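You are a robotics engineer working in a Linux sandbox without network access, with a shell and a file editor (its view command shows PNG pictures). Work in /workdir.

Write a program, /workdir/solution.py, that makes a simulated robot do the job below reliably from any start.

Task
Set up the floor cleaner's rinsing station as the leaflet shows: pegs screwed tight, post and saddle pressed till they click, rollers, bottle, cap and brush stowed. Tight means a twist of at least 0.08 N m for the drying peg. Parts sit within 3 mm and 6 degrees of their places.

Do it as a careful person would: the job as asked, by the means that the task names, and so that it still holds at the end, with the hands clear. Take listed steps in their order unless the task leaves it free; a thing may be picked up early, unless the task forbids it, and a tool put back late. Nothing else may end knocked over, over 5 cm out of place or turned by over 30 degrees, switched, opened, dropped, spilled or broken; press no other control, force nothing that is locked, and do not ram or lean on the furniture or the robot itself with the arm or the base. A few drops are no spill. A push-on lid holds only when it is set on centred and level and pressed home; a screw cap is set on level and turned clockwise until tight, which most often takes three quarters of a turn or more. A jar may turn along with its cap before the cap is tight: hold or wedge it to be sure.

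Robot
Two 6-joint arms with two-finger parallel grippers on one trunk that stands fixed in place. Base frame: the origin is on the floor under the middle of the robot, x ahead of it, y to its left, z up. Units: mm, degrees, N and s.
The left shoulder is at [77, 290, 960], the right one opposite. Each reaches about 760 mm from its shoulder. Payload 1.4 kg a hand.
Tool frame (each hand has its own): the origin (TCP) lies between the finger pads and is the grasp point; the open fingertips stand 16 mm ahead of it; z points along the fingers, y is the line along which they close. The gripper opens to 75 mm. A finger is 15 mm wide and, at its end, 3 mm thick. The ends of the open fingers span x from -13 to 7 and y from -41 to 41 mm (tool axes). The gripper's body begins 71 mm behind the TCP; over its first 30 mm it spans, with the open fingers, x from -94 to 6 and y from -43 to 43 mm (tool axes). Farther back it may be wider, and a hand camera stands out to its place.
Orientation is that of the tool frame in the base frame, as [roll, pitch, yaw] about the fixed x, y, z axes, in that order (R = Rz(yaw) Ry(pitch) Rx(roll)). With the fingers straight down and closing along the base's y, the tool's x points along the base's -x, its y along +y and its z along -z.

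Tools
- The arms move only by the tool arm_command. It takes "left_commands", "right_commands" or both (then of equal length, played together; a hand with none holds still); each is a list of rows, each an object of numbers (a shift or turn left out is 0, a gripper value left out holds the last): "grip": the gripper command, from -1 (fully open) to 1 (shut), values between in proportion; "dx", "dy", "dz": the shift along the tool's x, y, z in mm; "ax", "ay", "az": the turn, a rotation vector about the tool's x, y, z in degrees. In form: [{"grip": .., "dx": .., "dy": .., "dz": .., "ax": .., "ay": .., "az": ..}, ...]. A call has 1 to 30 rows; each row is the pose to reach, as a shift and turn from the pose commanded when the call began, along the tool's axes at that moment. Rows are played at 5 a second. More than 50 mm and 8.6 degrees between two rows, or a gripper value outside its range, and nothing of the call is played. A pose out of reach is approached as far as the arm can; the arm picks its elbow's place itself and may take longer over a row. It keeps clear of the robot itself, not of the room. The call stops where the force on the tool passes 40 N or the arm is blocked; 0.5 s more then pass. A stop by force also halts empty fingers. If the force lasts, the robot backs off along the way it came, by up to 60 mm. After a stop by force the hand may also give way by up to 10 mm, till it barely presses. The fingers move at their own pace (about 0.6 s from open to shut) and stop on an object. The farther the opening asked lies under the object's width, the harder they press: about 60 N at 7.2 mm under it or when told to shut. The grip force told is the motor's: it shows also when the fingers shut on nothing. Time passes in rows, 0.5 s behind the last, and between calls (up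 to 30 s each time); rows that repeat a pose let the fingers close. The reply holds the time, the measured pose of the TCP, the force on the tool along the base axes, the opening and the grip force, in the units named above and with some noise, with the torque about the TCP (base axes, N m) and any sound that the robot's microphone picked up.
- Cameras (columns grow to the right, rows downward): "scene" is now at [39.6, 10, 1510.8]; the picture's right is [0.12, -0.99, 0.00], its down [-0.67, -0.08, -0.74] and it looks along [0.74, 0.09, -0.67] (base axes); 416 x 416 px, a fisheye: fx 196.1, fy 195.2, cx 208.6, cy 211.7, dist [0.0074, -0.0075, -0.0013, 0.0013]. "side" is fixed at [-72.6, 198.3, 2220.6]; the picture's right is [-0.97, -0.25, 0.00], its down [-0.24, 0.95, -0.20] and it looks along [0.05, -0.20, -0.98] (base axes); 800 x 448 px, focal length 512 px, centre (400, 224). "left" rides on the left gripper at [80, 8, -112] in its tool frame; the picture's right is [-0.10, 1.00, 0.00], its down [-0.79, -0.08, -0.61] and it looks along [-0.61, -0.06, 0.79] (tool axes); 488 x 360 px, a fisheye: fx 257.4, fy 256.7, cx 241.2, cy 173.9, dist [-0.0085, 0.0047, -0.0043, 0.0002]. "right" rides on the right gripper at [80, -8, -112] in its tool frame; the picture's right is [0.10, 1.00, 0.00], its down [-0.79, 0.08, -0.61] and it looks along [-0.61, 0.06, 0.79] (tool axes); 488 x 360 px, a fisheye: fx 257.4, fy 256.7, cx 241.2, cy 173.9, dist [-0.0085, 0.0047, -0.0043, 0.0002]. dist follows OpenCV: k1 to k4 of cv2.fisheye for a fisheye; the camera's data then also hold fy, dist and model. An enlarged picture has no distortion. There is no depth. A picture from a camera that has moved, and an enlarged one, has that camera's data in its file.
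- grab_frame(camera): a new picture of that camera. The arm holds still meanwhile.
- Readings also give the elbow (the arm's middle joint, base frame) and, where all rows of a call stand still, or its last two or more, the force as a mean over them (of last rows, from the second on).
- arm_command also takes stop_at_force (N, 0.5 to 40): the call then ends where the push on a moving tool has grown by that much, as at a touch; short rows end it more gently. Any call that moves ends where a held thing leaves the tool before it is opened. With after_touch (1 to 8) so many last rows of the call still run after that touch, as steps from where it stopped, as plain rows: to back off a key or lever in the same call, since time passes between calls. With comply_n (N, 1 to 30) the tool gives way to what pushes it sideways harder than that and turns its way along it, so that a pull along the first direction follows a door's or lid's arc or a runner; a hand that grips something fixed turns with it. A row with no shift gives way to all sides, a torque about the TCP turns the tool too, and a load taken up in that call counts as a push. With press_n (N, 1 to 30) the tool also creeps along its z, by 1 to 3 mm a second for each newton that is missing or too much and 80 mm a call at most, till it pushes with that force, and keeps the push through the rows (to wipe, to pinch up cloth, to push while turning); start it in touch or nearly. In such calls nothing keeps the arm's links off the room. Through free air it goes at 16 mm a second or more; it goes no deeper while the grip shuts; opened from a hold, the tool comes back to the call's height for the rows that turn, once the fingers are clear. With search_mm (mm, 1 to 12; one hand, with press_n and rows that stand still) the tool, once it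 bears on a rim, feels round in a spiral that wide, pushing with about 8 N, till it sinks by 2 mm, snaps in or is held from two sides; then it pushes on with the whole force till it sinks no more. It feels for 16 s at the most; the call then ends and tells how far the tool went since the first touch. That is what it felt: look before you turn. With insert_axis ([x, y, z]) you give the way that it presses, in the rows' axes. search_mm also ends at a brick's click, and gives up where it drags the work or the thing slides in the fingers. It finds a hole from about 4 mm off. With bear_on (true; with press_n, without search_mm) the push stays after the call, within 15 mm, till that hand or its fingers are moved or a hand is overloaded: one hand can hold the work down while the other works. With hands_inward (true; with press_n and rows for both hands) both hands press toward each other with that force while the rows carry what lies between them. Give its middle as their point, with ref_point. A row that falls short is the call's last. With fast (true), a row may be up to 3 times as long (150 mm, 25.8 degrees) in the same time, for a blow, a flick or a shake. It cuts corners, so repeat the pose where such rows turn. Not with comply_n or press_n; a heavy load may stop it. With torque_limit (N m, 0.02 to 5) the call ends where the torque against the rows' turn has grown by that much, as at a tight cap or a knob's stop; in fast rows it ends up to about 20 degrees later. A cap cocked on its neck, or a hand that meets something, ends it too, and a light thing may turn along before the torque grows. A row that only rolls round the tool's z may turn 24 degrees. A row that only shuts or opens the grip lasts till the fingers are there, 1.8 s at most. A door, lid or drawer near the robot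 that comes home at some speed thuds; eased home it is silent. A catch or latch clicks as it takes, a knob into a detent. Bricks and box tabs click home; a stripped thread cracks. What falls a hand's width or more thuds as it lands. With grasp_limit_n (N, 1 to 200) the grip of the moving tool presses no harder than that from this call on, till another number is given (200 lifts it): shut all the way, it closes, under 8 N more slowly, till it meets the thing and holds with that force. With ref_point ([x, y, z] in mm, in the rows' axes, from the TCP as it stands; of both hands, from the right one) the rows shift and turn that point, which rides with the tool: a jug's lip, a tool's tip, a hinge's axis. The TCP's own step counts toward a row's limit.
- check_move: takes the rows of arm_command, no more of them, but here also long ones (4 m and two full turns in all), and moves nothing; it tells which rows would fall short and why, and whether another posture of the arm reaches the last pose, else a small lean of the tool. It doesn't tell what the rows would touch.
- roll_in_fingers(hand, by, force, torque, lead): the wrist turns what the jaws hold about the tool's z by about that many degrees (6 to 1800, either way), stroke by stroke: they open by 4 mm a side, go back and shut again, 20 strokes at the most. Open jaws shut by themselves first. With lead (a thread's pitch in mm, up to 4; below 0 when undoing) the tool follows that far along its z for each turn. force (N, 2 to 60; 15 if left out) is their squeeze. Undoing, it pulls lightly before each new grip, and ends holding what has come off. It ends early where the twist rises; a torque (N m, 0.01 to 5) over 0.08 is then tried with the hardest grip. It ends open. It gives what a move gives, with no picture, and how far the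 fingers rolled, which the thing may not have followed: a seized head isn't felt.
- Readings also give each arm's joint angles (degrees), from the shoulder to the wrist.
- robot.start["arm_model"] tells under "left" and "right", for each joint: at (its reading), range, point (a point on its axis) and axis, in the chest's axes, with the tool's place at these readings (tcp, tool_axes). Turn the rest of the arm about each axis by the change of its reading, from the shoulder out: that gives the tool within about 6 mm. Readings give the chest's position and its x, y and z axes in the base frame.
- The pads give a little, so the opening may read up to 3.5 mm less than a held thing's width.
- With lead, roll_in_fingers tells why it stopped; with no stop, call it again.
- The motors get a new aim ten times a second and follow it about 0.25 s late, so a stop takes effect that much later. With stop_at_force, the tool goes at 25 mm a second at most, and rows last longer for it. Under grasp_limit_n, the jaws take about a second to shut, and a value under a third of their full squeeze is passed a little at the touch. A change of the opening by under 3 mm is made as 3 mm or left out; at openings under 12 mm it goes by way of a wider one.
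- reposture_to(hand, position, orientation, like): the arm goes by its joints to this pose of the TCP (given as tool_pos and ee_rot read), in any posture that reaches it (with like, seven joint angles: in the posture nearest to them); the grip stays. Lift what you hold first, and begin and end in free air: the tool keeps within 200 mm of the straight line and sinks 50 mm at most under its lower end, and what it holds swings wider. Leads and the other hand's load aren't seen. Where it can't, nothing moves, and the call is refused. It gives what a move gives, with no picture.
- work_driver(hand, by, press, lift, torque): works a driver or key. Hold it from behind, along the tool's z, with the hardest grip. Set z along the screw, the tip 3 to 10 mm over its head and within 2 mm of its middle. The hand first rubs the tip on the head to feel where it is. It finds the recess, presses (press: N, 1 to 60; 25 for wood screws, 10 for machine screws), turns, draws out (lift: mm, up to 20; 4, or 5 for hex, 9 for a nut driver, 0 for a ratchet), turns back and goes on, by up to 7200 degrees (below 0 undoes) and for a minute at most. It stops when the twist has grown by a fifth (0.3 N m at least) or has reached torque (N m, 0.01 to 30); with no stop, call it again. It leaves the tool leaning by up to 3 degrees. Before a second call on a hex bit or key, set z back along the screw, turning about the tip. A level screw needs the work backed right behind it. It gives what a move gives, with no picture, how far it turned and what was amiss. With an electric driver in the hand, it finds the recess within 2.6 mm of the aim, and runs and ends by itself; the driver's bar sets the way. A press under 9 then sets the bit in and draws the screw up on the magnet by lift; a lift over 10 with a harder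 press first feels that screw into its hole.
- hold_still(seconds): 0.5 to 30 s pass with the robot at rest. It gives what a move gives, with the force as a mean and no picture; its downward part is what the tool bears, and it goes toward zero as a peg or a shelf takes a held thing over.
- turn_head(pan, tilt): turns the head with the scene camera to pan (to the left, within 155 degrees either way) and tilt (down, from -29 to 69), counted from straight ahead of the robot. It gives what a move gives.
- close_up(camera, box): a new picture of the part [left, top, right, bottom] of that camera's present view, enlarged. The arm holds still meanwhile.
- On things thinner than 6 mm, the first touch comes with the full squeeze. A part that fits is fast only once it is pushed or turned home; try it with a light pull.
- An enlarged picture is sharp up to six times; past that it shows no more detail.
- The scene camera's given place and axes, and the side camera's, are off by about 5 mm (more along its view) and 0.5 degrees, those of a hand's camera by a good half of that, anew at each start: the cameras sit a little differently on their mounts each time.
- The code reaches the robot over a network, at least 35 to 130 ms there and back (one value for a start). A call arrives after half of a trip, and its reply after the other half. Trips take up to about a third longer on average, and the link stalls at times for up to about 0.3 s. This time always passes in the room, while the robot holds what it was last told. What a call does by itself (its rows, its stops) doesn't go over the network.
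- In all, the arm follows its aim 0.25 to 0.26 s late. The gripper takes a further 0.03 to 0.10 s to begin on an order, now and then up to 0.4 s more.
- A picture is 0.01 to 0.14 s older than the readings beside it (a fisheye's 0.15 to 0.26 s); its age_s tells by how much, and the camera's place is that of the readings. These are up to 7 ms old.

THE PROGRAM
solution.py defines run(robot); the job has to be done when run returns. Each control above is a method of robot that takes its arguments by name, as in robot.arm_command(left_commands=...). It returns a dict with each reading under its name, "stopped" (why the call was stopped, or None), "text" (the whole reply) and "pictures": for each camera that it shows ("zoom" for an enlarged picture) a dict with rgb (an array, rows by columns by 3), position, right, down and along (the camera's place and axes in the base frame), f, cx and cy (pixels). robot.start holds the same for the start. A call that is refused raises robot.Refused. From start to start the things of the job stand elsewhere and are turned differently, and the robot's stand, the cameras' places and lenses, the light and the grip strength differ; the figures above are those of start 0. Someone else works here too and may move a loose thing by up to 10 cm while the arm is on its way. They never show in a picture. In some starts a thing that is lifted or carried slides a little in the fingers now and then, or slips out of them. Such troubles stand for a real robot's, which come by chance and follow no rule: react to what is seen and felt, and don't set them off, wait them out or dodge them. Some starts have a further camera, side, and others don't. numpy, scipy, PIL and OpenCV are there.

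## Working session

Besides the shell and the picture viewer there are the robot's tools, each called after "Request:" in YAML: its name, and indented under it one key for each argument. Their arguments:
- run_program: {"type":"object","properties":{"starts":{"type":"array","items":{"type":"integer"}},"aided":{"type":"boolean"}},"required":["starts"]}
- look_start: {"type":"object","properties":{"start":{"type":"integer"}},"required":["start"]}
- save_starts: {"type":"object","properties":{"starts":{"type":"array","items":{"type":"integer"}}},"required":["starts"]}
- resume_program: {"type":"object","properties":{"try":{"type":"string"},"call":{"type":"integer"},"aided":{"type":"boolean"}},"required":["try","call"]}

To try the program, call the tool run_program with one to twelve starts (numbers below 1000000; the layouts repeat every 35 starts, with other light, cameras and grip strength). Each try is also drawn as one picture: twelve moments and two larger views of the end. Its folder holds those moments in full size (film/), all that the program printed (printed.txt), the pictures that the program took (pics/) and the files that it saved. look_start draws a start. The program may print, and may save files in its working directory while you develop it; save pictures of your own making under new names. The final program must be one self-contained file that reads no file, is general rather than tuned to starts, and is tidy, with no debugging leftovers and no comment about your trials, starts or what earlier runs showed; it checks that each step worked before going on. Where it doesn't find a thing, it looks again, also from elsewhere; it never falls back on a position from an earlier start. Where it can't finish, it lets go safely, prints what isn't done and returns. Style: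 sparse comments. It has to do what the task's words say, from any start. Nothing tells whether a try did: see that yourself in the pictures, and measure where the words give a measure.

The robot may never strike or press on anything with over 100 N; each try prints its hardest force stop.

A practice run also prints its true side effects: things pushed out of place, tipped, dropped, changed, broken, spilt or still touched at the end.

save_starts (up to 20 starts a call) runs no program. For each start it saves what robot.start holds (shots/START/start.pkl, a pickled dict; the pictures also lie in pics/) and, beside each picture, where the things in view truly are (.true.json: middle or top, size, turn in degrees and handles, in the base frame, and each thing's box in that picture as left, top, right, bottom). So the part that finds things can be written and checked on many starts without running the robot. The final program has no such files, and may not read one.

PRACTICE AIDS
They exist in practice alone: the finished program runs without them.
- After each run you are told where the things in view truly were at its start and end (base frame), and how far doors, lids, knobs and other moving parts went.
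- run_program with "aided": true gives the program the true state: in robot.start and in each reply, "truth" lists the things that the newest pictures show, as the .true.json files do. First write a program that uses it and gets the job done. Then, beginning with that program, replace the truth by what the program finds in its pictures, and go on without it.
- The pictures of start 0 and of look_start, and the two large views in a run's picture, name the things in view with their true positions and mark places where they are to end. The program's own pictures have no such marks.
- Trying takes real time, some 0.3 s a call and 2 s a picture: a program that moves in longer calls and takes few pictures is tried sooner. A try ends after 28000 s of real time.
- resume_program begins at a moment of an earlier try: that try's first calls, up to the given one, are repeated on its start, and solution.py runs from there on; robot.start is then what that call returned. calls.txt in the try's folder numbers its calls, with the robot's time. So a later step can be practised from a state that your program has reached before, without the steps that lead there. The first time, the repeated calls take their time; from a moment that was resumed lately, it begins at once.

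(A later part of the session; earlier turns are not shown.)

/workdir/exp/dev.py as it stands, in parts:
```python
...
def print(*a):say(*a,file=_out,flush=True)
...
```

Request:
run_program:
  starts: [30,31,32,33,34]

```text
start 30: the program ran to its end; ended at 1363 s after 877 calls; force stops 0; side effects: none; picture: runs/024_start30/film.png
truly, at the start (base frame, mm): station foot middle [343.0, -27.0, 765.0], turned 91.0 degrees; rinsing trough middle [284.0, 282.0, 765.0], turned -91.0 degrees; scrubbing plate middle [376.0, 280.0, 770.0], turned -91.0 degrees; long roller middle [542.0, -289.0, 813.0], turned -126.0 degrees; long roller middle [533.0, -391.0, 813.0], turned 17.0 degrees; small floor wash bottle middle [436.0, -353.0, 803.0], turned -148.0 degrees; measuring cap middle [279.0, -438.0, 755.0], turned 151.0 degrees; cleaning brush middle [406.0, -410.0, 811.0], turned -93.0 degrees; parking post middle [473.0, 209.0, 759.0], turned -4.0 degrees; parking saddle middle [539.0, 254.0, 760.0], turned -92.0 degrees; drying peg middle [306.0, -265.0, 790.0], turned -93.0 degrees; drying peg middle [303.0, -330.0, 790.0], turned -93.0 degrees; parts tray middle [407.0, -360.0, 752.0], turned -93.0 degrees; parts tray middle [402.0, 280.0, 746.0], turned -91.0 degrees
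truly, at the end (base frame, mm): station foot middle [343.0, -27.0, 765.0], turned 91.0 degrees; rinsing trough middle [412.0, -27.0, 779.0], turned -89.0 degrees; scrubbing plate middle [413.0, -27.0, 788.0], turned -89.0 degrees; long roller middle [278.0, 63.0, 842.0], turned -64.0 degrees; long roller middle [280.0, -120.0, 842.0], turned 75.0 degrees; small floor wash bottle middle [343.0, -73.0, 817.0], turned -149.0 degrees; measuring cap middle [342.0, -73.0, 870.0], turned -124.0 degrees; cleaning brush middle [341.0, 19.0, 825.0], turned -27.0 degrees; parking post middle [275.0, -28.0, 821.0], turned 91.0 degrees; parking saddle middle [275.0, -28.0, 893.0], turned -89.0 degrees; drying peg middle [278.0, 64.0, 806.0], turned -25.0 degrees; drying peg middle [281.0, -120.0, 806.0], turned -51.0 degrees; parts tray middle [407.0, -360.0, 752.0], turned -93.0 degrees; parts tray middle [402.0, 280.0, 746.0], turned -91.0 degrees
The rinsing station is set up.

start 31: the program ran to its end; ended at 1297 s after 814 calls; force stops 0; side effects: none; picture: runs/024_start31/film.png
truly, at the start (base frame, mm): station foot middle [411.0, 35.0, 765.0], turned 1.0 degrees; rinsing trough middle [303.0, 370.0, 765.0], turned -95.0 degrees; scrubbing plate middle [427.0, 341.0, 770.0], turned 104.0 degrees; long roller middle [544.0, -255.0, 813.0], turned 39.0 degrees; long roller middle [537.0, -344.0, 813.0], turned -166.0 degrees; small floor wash bottle middle [448.0, -234.0, 803.0], turned 177.0 degrees; measuring cap middle [384.0, -226.0, 755.0], turned -159.0 degrees; cleaning brush middle [415.0, -313.0, 811.0], turned -91.0 degrees; parking post middle [548.0, 415.0, 759.0], turned -166.0 degrees; parking saddle middle [544.0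, 303.0, 760.0], turned -140.0 degrees; drying peg middle [311.0, -171.0, 790.0], turned -91.0 degrees; drying peg middle [310.0, -237.0, 790.0], turned -91.0 degrees; parts tray middle [414.0, -263.0, 752.0], turned -91.0 degrees; parts tray middle [420.0, 360.0, 746.0], turned -95.0 degrees; leaflet middle [735.0, -34.0, 873.0], turned -93.0 degrees
truly, at the end (base frame, mm): station foot middle [411.0, 35.0, 765.0], turned 1.0 degrees; rinsing trough middle [412.0, -32.0, 779.0], turned -179.0 degrees; scrubbing plate middle [413.0, -32.0, 788.0], turned 1.0 degrees; long roller middle [503.0, 101.0, 842.0], turned 64.0 degrees; long roller middle [319.0, 97.0, 842.0], turned -107.0 degrees; small floor wash bottle middle [365.0, 36.0, 817.0], turned 108.0 degrees; measuring cap middle [365.0, 35.0, 870.0], turned -100.0 degrees; cleaning brush middle [458.0, 38.0, 825.0], turned -47.0 degrees; parking post middle [410.0, 103.0, 821.0], turned 1.0 degrees; parking saddle middle [410.0, 103.0, 893.0], turned 1.0 degrees; drying peg middle [502.0, 101.0, 806.0], turned -52.0 degrees; drying peg middle [318.0, 97.0, 806.0], turned -77.0 degrees; parts tray middle [421.0, 360.0, 746.0], turned -95.0 degrees
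The rinsing station is set up.

start 32: the program ran to its end; ended at 1334 s after 820 calls; force stops 0; side effects: none; picture: runs/024_start32/film.png
truly, at the start (base frame, mm): station foot middle [443.0, 8.0, 765.0], turned 24.0 degrees; rinsing trough middle [334.0, 315.0, 765.0], turned -90.0 degrees; scrubbing plate middle [426.0, 315.0, 770.0], turned -90.0 degrees; long roller middle [531.0, -263.0, 813.0], turned -110.0 degrees; long roller middle [548.0, -363.0, 813.0], turned -89.0 degrees; small floor wash bottle middle [450.0, -262.0, 803.0], turned 126.0 degrees; measuring cap middle [331.0, -354.0, 755.0], turned 27.0 degrees; cleaning brush middle [442.0, -360.0, 811.0], turned -89.0 degrees; parking post middle [537.0, 260.0, 807.0], turned -90.0 degrees; parking saddle middle [539.0, 325.0, 760.0], turned -135.0 degrees; drying peg middle [333.0, -222.0, 790.0], turned -89.0 degrees; drying peg middle [334.0, -288.0, 790.0], turned -89.0 degrees; parts tray middle [439.0, -310.0, 752.0], turned -89.0 degrees; parts tray middle [452.0, 315.0, 746.0], turned -90.0 degrees
truly, at the end (base frame, mm): station foot middle [442.0, 8.0, 765.0], turned 25.0 degrees; rinsing trough middle [470.0, -54.0, 779.0], turned 25.0 degrees; scrubbing plate middle [470.0, -55.0, 788.0], turned -155.0 degrees; long roller middle [332.0, 28.0, 842.0], turned -64.0 degrees; long roller middle [499.0, 106.0, 842.0], turned -17.0 degrees; small floor wash bottle middle [400.0, -9.0, 817.0], turned 85.0 degrees; measuring cap middle [401.0, -9.0, 870.0], turned 82.0 degrees; cleaning brush middle [483.0, 29.0, 825.0], turned -40.0 degrees; parking post middle [413.0, 70.0, 821.0], turned -155.0 degrees; parking saddle middle [413.0, 70.0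, 893.0], turned 25.0 degrees; drying peg middle [331.0, 28.0, 806.0], turned -64.0 degrees; drying peg middle [499.0, 105.0, 806.0], turned -103.0 degrees; parts tray middle [439.0, -310.0, 752.0], turned -89.0 degrees
The rinsing station is set up.

start 33: the program ran to its end; ended at 1358 s after 819 calls; force stops 0; side effects: none; picture: runs/024_start33/film.png
truly, at the start (base frame, mm): station foot middle [373.0, 53.0, 765.0], turned -100.0 degrees; rinsing trough middle [234.0, 365.0, 765.0], turned -90.0 degrees; scrubbing plate middle [326.0, 365.0, 770.0], turned -90.0 degrees; long roller middle [483.0, -212.0, 813.0], turned 159.0 degrees; long roller middle [463.0, -337.0, 813.0], turned 146.0 degrees; small floor wash bottle middle [391.0, -195.0, 803.0], turned -25.0 degrees; measuring cap middle [223.0, -320.0, 755.0], turned 154.0 degrees; cleaning brush middle [354.0, -315.0, 811.0], turned -90.0 degrees; parking post middle [477.0, 420.0, 759.0], turned -172.0 degrees; parking saddle middle [424.0, 292.0, 760.0], turned -24.0 degrees; drying peg middle [247.0, -175.0, 790.0], turned -90.0 degrees; drying peg middle [247.0, -241.0, 790.0], turned -90.0 degrees; parts tray middle [352.0, -265.0, 752.0], turned -90.0 degrees; parts tray middle [352.0, 365.0, 746.0], turned -90.0 degrees; leaflet middle [662.0, 96.0, 873.0], turned -85.0 degrees
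truly, at the end (base frame, mm): station foot middle [372.0, 53.0, 765.0], turned -101.0 degrees; rinsing trough middle [306.0, 65.0, 779.0], turned 79.0 degrees; scrubbing plate middle [307.0, 66.0, 788.0], turned 79.0 degrees; long roller middle [419.0, -49.0, 842.0], turned -164.0 degrees; long roller middle [453.0, 132.0, 842.0], turned -165.0 degrees; small floor wash bottle middle [384.0, 97.0, 817.0], turned -49.0 degrees; measuring cap middle [385.0, 97.0, 870.0], turned -79.0 degrees; cleaning brush middle [365.0, 7.0, 825.0], turned 15.0 degrees; parking post middle [439.0, 40.0, 821.0], turned 78.0 degrees; parking saddle middle [439.0, 40.0, 893.0], turned 79.0 degrees; drying peg middle [418.0, -49.0, 806.0], turned -41.0 degrees; drying peg middle [452.0, 131.0, 806.0], turned -17.0 degrees; parts tray middle [352.0, 365.0, 746.0], turned -90.0 degrees; parts tray middle [352.0, -265.0, 752.0], turned -90.0 degrees
The rinsing station is set up.

start 34: the program ran to its end; ended at 1229 s after 778 calls; force stops 0; side effects: none; picture: runs/024_start34/film.png
truly, at the start (base frame, mm): station foot middle [342.0, 103.0, 765.0], turned 108.0 degrees; rinsing trough middle [299.0, 429.0, 765.0], turned -91.0 degrees; scrubbing plate middle [391.0, 426.0, 770.0], turned -91.0 degrees; long roller middle [536.0, -206.0, 813.0], turned -167.0 degrees; long roller middle [496.0, -285.0, 813.0], turned 91.0 degrees; small floor wash bottle middle [412.0, -218.0, 803.0], turned -107.0 degrees; measuring cap middle [283.0, -281.0, 755.0], turned 130.0 degrees; cleaning brush middle [410.0, -279.0, 811.0], turned -90.0 degrees; parking post middle [513.0, 383.0, 759.0], turned -171.0 degrees; parking saddle middle [488.0, 479.0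, 767.0], turned -91.0 degrees; drying peg middle [302.0, -139.0, 790.0], turned -90.0 degrees; drying peg middle [303.0, -205.0, 790.0], turned -90.0 degrees; parts tray middle [408.0, -229.0, 752.0], turned -90.0 degrees; parts tray middle [417.0, 426.0, 746.0], turned -91.0 degrees
truly, at the end (base frame, mm): station foot middle [341.0, 103.0, 765.0], turned 108.0 degrees; rinsing trough middle [406.0, 124.0, 779.0], turned 108.0 degrees; scrubbing plate middle [407.0, 123.0, 788.0], turned 109.0 degrees; long roller middle [253.0, 171.0, 842.0], turned -105.0 degrees; long roller middle [310.0, -5.0, 842.0], turned 137.0 degrees; small floor wash bottle middle [353.0, 59.0, 817.0], turned -147.0 degrees; measuring cap middle [353.0, 59.0, 870.0], turned -135.0 degrees; cleaning brush middle [325.0, 146.0, 825.0], turned -39.0 degrees; parking post middle [277.0, 81.0, 821.0], turned -71.0 degrees; parking saddle middle [277.0, 81.0, 893.0], turned 109.0 degrees; drying peg middle [309.0, -5.0, 806.0], turned -75.0 degrees; drying peg middle [252.0, 170.0, 806.0], turned -60.0 degrees; parts tray middle [417.0, 426.0, 746.0], turned -91.0 degrees
The rinsing station is set up.
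```

```bash
cd /workdir && grep -n -E "^[A-Z_]+(, [A-Z_]+)* ?=" solution.py | head -60; ls runs/024_start30 runs/024_start30/film; ls runs/023_start20/film; ls start0 start0/pics
```

```text
13:X, Y, Z = np.eye(3)
86:SIDE = {'left': 1, 'right': -1}
87:ARM_BASE = {hand: np.array([60.0, 300.0 * side, 960.0]) for hand, side in SIDE.items()}
88:SHOULDER, UPPER_ARM, WRIST_LINK = 20.0, 264.0, 74.0
89:FOREARM, FOREARM_BEND = math.hypot(245, 60), math.degrees(math.atan2(60, 245))
90:WRIST_IN_TOOL = np.array([-44.0, 0.0, -166.3])
91:DOWN = np.diag([-1.0, 1.0, -1.0])
92:JOINT_PLACES = ((0, 0, 0), (SHOULDER, 0, 0), (0, 0, UPPER_ARM), (245, 0, 60), (0, 0, -WRIST_LINK), (0, 0, 0))
93:JOINT_AXES = np.array([Z, Y, Y, Y, X, Z])
94:JOINT_ZERO = np.array([0.0, 0, 90, 90, 0, 0])
95:JOINT_MIN = np.array([-140.0, -88, 2, -88, -88, -118])
96:JOINT_MAX = np.array([140.0, 118, 175, 88, 88, 118])
97:JOINT_STIFFNESS = np.array([70.0, 66, 66, 21, 12, 12])  # N m per radian
98:JOINT_LAG = np.array([0.15, 0.3, 0.21, 0.18, 0.27, 0.22])
287:FULL_OPENING = 75.0
288:FINGER = ((-69, -93, 7, 27), (-55, -93, 7, 27), (-44, -60, 7, 21), (-29, -37.5, 7, 12.5), (-9, -25.7, 7, 6),
290:HAND = Shape(box(-95, 8, -45, 45, -91, -56), lathe([(30, -200), (30, -91)], x=-44))
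291:LINKS = {1: Shape(box(-25, 25, -30, 30, -40, 300)),
317:HAND_HULL = np.array([(-39, 0, -166, 45), (82, 0, -120, 26)] + [
334:TABLE, TRAY_FLOOR = 740.0, 4.0
335:UPRIGHT, INVERTED, ON_FACE, ON_EDGE = (turn(v) for v in (Z * 0, X * 180, X * 90, Y * 90))
359:TRAY = Kind('tray', [block(280, 330, 15, [(0, 0), (0, 12), (4, TRAY_FLOOR)], 'tray')])
360:SOCKET = Kind('socket', [lathe([(11, 0), (11, 20), (7.5, 20), (7.5, 0.1)], 'tray')])
361:LEAFLET = Kind('leaflet', [block(420, 3, 0, [(0, 0), (0, 300)], 'print')], (turn(X * -28),))
362:FOOT = Kind('station foot', [
369:TROUGH = Kind('rinsing trough', [block(240, 58, 5, [(1.5, 0), (0, 1.5), (0, 42), (2.8, 39.6), (2.8, 4)], 'dark')],
371:PLATE = Kind('scrubbing plate', [
375:PEG = Kind('drying peg', [lathe([(4.5, 0), (6, 1.5), (6, 12), (9, 12), (9, 88.4), (5.5, 92)], 'pale')],
378:POST = Kind('parking post', [
385:SADDLE = Kind('parking saddle', [
391:ROLLER = Kind('roller', [
396:BOTTLE = Kind('bottle', [
399:CAP = Kind('measuring cap', [lathe([(14, 19), (14, 2), (16, 0), (17.5, 0), (17.5, 20.5), (16, 22)], 'orange')],
401:BRUSH = Kind('brush', [lathe([(5, 0), (7, 2), (7, 93.3)], 'yellow'), lathe([(11.7, 93.3), (11.7, 134)], 'pale')],
404:KIT = (TRAY, TRAY, FOOT, LEAFLET, PLATE, TROUGH, ROLLER, ROLLER, BOTTLE, POST, SADDLE, CAP, BRUSH, PEG, PEG)
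405:SLENDER = (PEG, BRUSH)
408:STEPS = {1: (TROUGH, 0, (0, -68, 18)), 2: (PLATE, 1, (0, 0, 4)), 3: (PEG, 0, (-92, 64, 20)), 4: (PEG, 0, (92, 64, 20)),
426:REACH, FINE = 16, 4  # how far edges are sought from an outline, and the cells per pixel of that search
763:TINTS = {'wood': ((0.62, 0.05, 4.95), (0.08, 0.025, 0.3)), 'tray': ((-0.22, 0.0, 5.15), (0.06, 0.02, 0.3)),
768:PATTERNS = {'pile': {'pale': 1, 'teal': 0.5}, 'label': {'blue': 1, 'pale': 0.55, 'teal': 0.55},
770:SHADES = [*TINTS, *PATTERNS, None]
771:WORKSPACE, TABLETOP = np.array([(0, -1000), (1300, 1000)]), np.array([800, 1200])
772:BEARINGS = unit([(math.cos(2.4 * k), math.sin(2.4 * k), math.tan(math.asin((k + 0.5) / 120 - 1))) for k in range(240)])
773:STANDING = (3, 3, 0.4, 0.3, 0.3, 2)
774:LEANING = (6, 6, 6, 7, 7, 5)
775:HANDHELD = (3, 3, 3, 0.4, 0.4, 0.4)
975:UPWARD = np.r_[Z, 0, 0, 0]
1168:APPROACH, LIFT, HOVER = 65.0, 32.0, 22.0
1169:CHANCE = np.random.default_rng(1)
1389:STEADY = (1.5, 1.5, 0.01, 0.01, 0.01, 0.7)
1390:MOUNTED = (0.5, 0.5, 0.4, 0.2, 0.2, 0.3)
1391:RELEASED = (2, 2, 4, 2, 2, 2)
1392:GRIPPED = (1.2, 0.7, 1.2, 0.7, 1.2, 1)
1393:SLID = (6, 1.5, 8, 4, 8, 3)
1394:SWUNG = (10, 1.5, 14, 5, 25, 4)
1395:IN_HAND = (GRIPPED, SLID, SWUNG)
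1396:ATTEMPTS = 6
1397:PITCH, FIRM_STROKES = 2.0, 3
1398:GAZES = ((0, 60), (0, 53), (-8, 65), (8, 60))
1399:SQUARE = np.array(list(itertools.product((-1, 1), (-1, 1), [0])))
runs/024_start30:
calls.txt
film
film.png
pics
printed.txt
solution.py

runs/024_start30/film:
00_0s.png
01_49s.png
02_99s.png
03_166s.png
04_233s.png
05_327s.png
06_458s.png
07_641s.png
08_882s.png
09_1042s.png
10_1222s.png
11_1363s.png
00_0s.png
01_48s.png
02_98s.png
03_157s.png
04_231s.png
05_327s.png
06_409s.png
07_568s.png
08_785s.png
09_969s.png
10_1136s.png
11_1329s.png
start0:
pics

start0/pics:
000_left.json
000_left.png
000_right.json
000_right.png
000_scene.json
000_scene.png
000_side.json
000_side.png
```

```bash
cd /workdir && cat > /tmp/m.py <<'E'
import numpy as np
D={
30:((343,-27,91),dict(trough=(412,-27),plate=(413,-27),r1=(278,63),r2=(280,-120),bottle=(343,-73),cap=(342,-73),brush=(341,19),post=(275,-28),saddle=(275,-28),p1=(278,64),p2=(281,-120))),
31:((411,35,1),dict(trough=(412,-32),plate=(413,-32),r1=(503,101),r2=(319,97),bottle=(365,36),cap=(365,35),brush=(458,38),post=(410,103),saddle=(410,103),p1=(502,101),p2=(318,97))),
32:((442,8,25),dict(trough=(470,-54),plate=(470,-55),r1=(332,28),r2=(499,106),bottle=(400,-9),cap=(401,-9),brush=(483,29),post=(413,70),saddle=(413,70),p1=(331,28),p2=(499,105))),
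33:((372,53,-101),dict(trough=(306,65),plate=(307,66),r1=(419,-49),r2=(453,132),bottle=(384,97),cap=(385,97),brush=(365,7),post=(439,40),saddle=(439,40),p1=(418,-49),p2=(452,131))),
34:((341,103,108),dict(trough=(406,124),plate=(407,123),r1=(253,171),r2=(310,-5),bottle=(353,59),cap=(353,59),brush=(325,146),post=(277,81),saddle=(277,81),p1=(309,-5),p2=(252,170))),
}
for s,((x,y,a),P) in D.items():
    d=np.subtract(P['p1'],P['p2']); b=np.degrees(np.arctan2(d[1],d[0])); b=a+((b-a+90)%180-90)
    c,sn=np.cos(np.radians(b)),np.sin(np.radians(b))
    print(s,round(b,1),' '.join(f"{k}({c*(p[0]-x)+sn*(p[1]-y):.1f},{-sn*(p[0]-x)+c*(p[1]-y):.1f})" for k,p in P.items()))
E
./py /tmp/m.py
```

```text
30 90.9 trough(-1.1,-69.0) plate(-1.1,-70.0) r1(91.0,63.5) r2(-92.0,64.5) bottle(-46.0,0.7) cap(-46.0,1.7) brush(46.0,1.2) post(0.1,68.0) saddle(0.1,68.0) p1(92.0,63.5) p2(-92.0,63.5)
31 1.2 trough(-0.5,-67.0) plate(0.5,-67.0) r1(93.4,64.0) r2(-90.6,64.0) bottle(-46.0,2.0) cap(-46.0,1.0) brush(47.1,2.0) post(0.5,68.0) saddle(0.5,68.0) p1(92.4,64.0) p2(-91.6,64.0)
32 24.6 trough(-0.4,-68.0) plate(-0.8,-68.9) r1(-91.7,64.0) r2(92.6,65.3) bottle(-45.3,2.0) cap(-44.4,1.6) brush(46.0,2.0) post(-0.5,68.4) saddle(-0.5,68.4) p1(-92.6,64.4) p2(92.2,64.4)
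33 -100.7 trough(0.5,-67.1) plate(-0.7,-66.3) r1(91.5,65.1) r2(-92.7,64.9) bottle(-45.5,3.6) cap(-45.6,4.6) brush(46.5,1.7) post(0.3,68.2) saddle(0.3,68.2) p1(91.7,64.1) p2(-91.5,64.1)
34 108.0 trough(-0.2,-68.3) plate(-1.4,-68.9) r1(91.9,62.6) r2(-93.1,62.9) bottle(-45.6,2.2) cap(-45.6,2.2) brush(45.8,1.9) post(-1.1,67.7) saddle(-1.1,67.7) p1(-92.8,63.9) p2(91.3,63.9)
```

View /workdir/runs/024_start30/film.png

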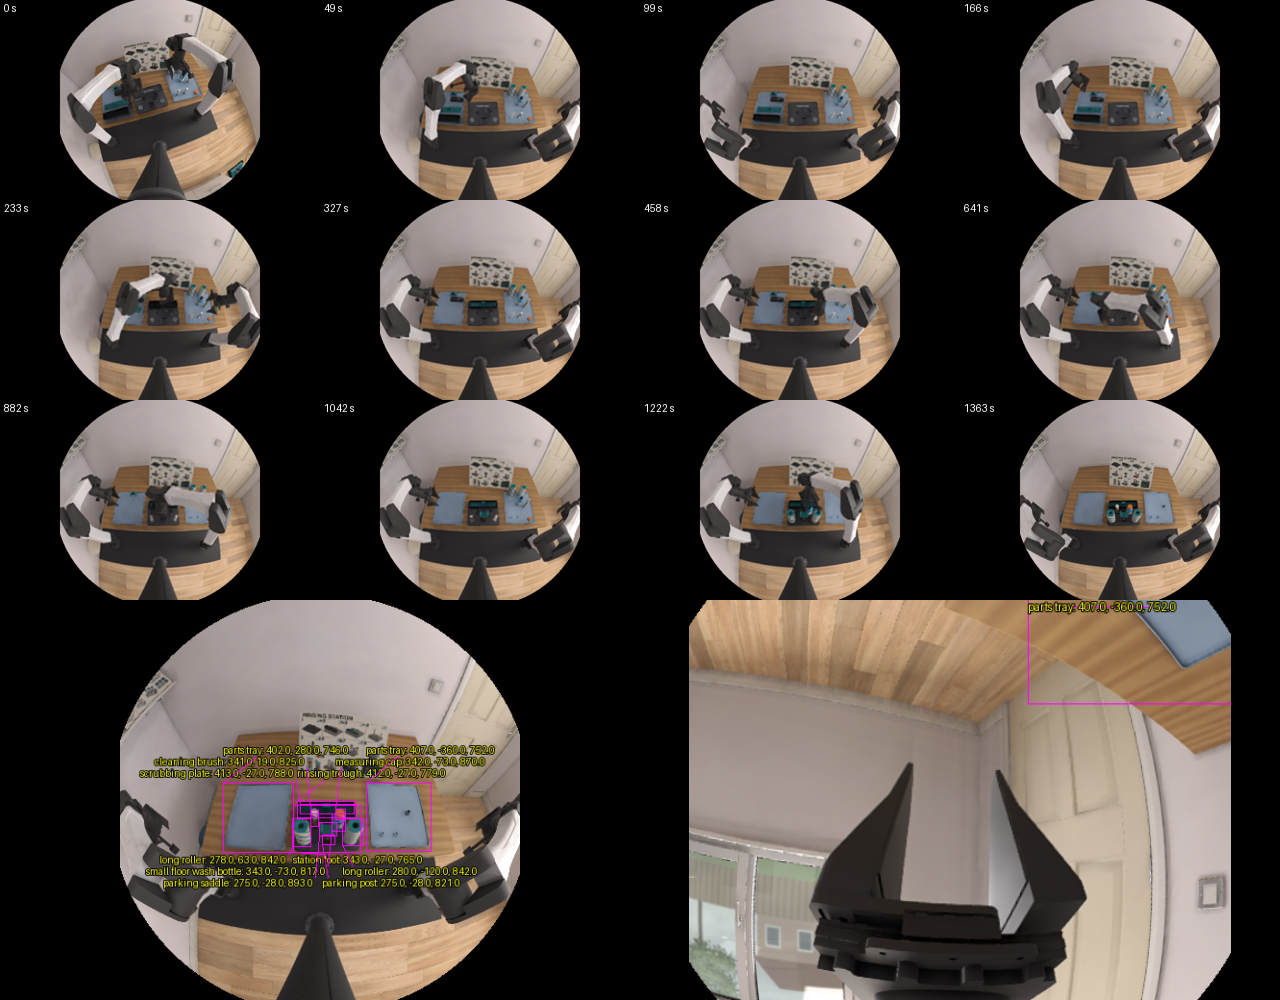

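```bash
cd /workdir && sed -n 406,413p solution.py; cmp solution.py runs/024_start34/solution.py && echo "same as tested"; grep -n -E "open\(|truth|pickle|np\.load|imread|DEV" solution.py; grep -n "#" solution.py; cat runs/024_start3*/printed.txt
```

```text
# The leaflet's steps: the part, the step whose part takes it (0 is the foot), and its place on that host.
STEPS = {1: (TROUGH, 0, (0, -68, 18)), 2: (PLATE, 1, (0, 0, 4)), 3: (PEG, 0, (-92, 64, 20)), 4: (PEG, 0, (92, 64, 20)),
         5: (POST, 0, (0, 68, 18)), 6: (SADDLE, 5, (0, 0, 111.5)), 7: (ROLLER, 3, (0, 0, 12)),
         8: (ROLLER, 4, (0, 0, 12)), 9: (BOTTLE, 0, (-46, 2, 18)), 10: (CAP, 9, (0, 0, 100)),
         11: (BRUSH, 0, (46, 2, 18))}


same as tested
1159:    def open(self, opening=FULL_OPENING):
1470:        arm.open()
1613:        arm.open(opening_for(grasp.width))
1631:        arm.open(opening_for(arm.opening))
1738:            arm.open(width + 14)
16:# ---------------------------------------------------------------- geometry
84:# ---------------------------------------------------------------- arm kinematics
97:JOINT_STIFFNESS = np.array([70.0, 66, 66, 21, 12, 12])  # N m per radian
141:# ---------------------------------------------------------------- shapes
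285:# ---------------------------------------------------------------- the robot's body and the kit
407:# The leaflet's steps: the part, the step whose part takes it (0 is the foot), and its place on that host.
424:# ---------------------------------------------------------------- fitting shapes to pictures
426:REACH, FINE = 16, 4  # how far edges are sought from an outline, and the cells per pixel of that search
760:# ---------------------------------------------------------------- finding things
762:# Means and spreads of warmth, greenness and brightness, as logarithms.
973:# ---------------------------------------------------------------- arms
1166:# ---------------------------------------------------------------- planning
1387:# ---------------------------------------------------------------- the job
1427:    # ---- looking
1594:    # ---- moving
1735:            # Firm strokes are kept short, or the fingers would roll off a peg that no longer turns.
1748:    # ---- the steps
The rinsing station is set up.
The rinsing station is set up.
The rinsing station is set up.
The rinsing station is set up.
The rinsing station is set up.
```

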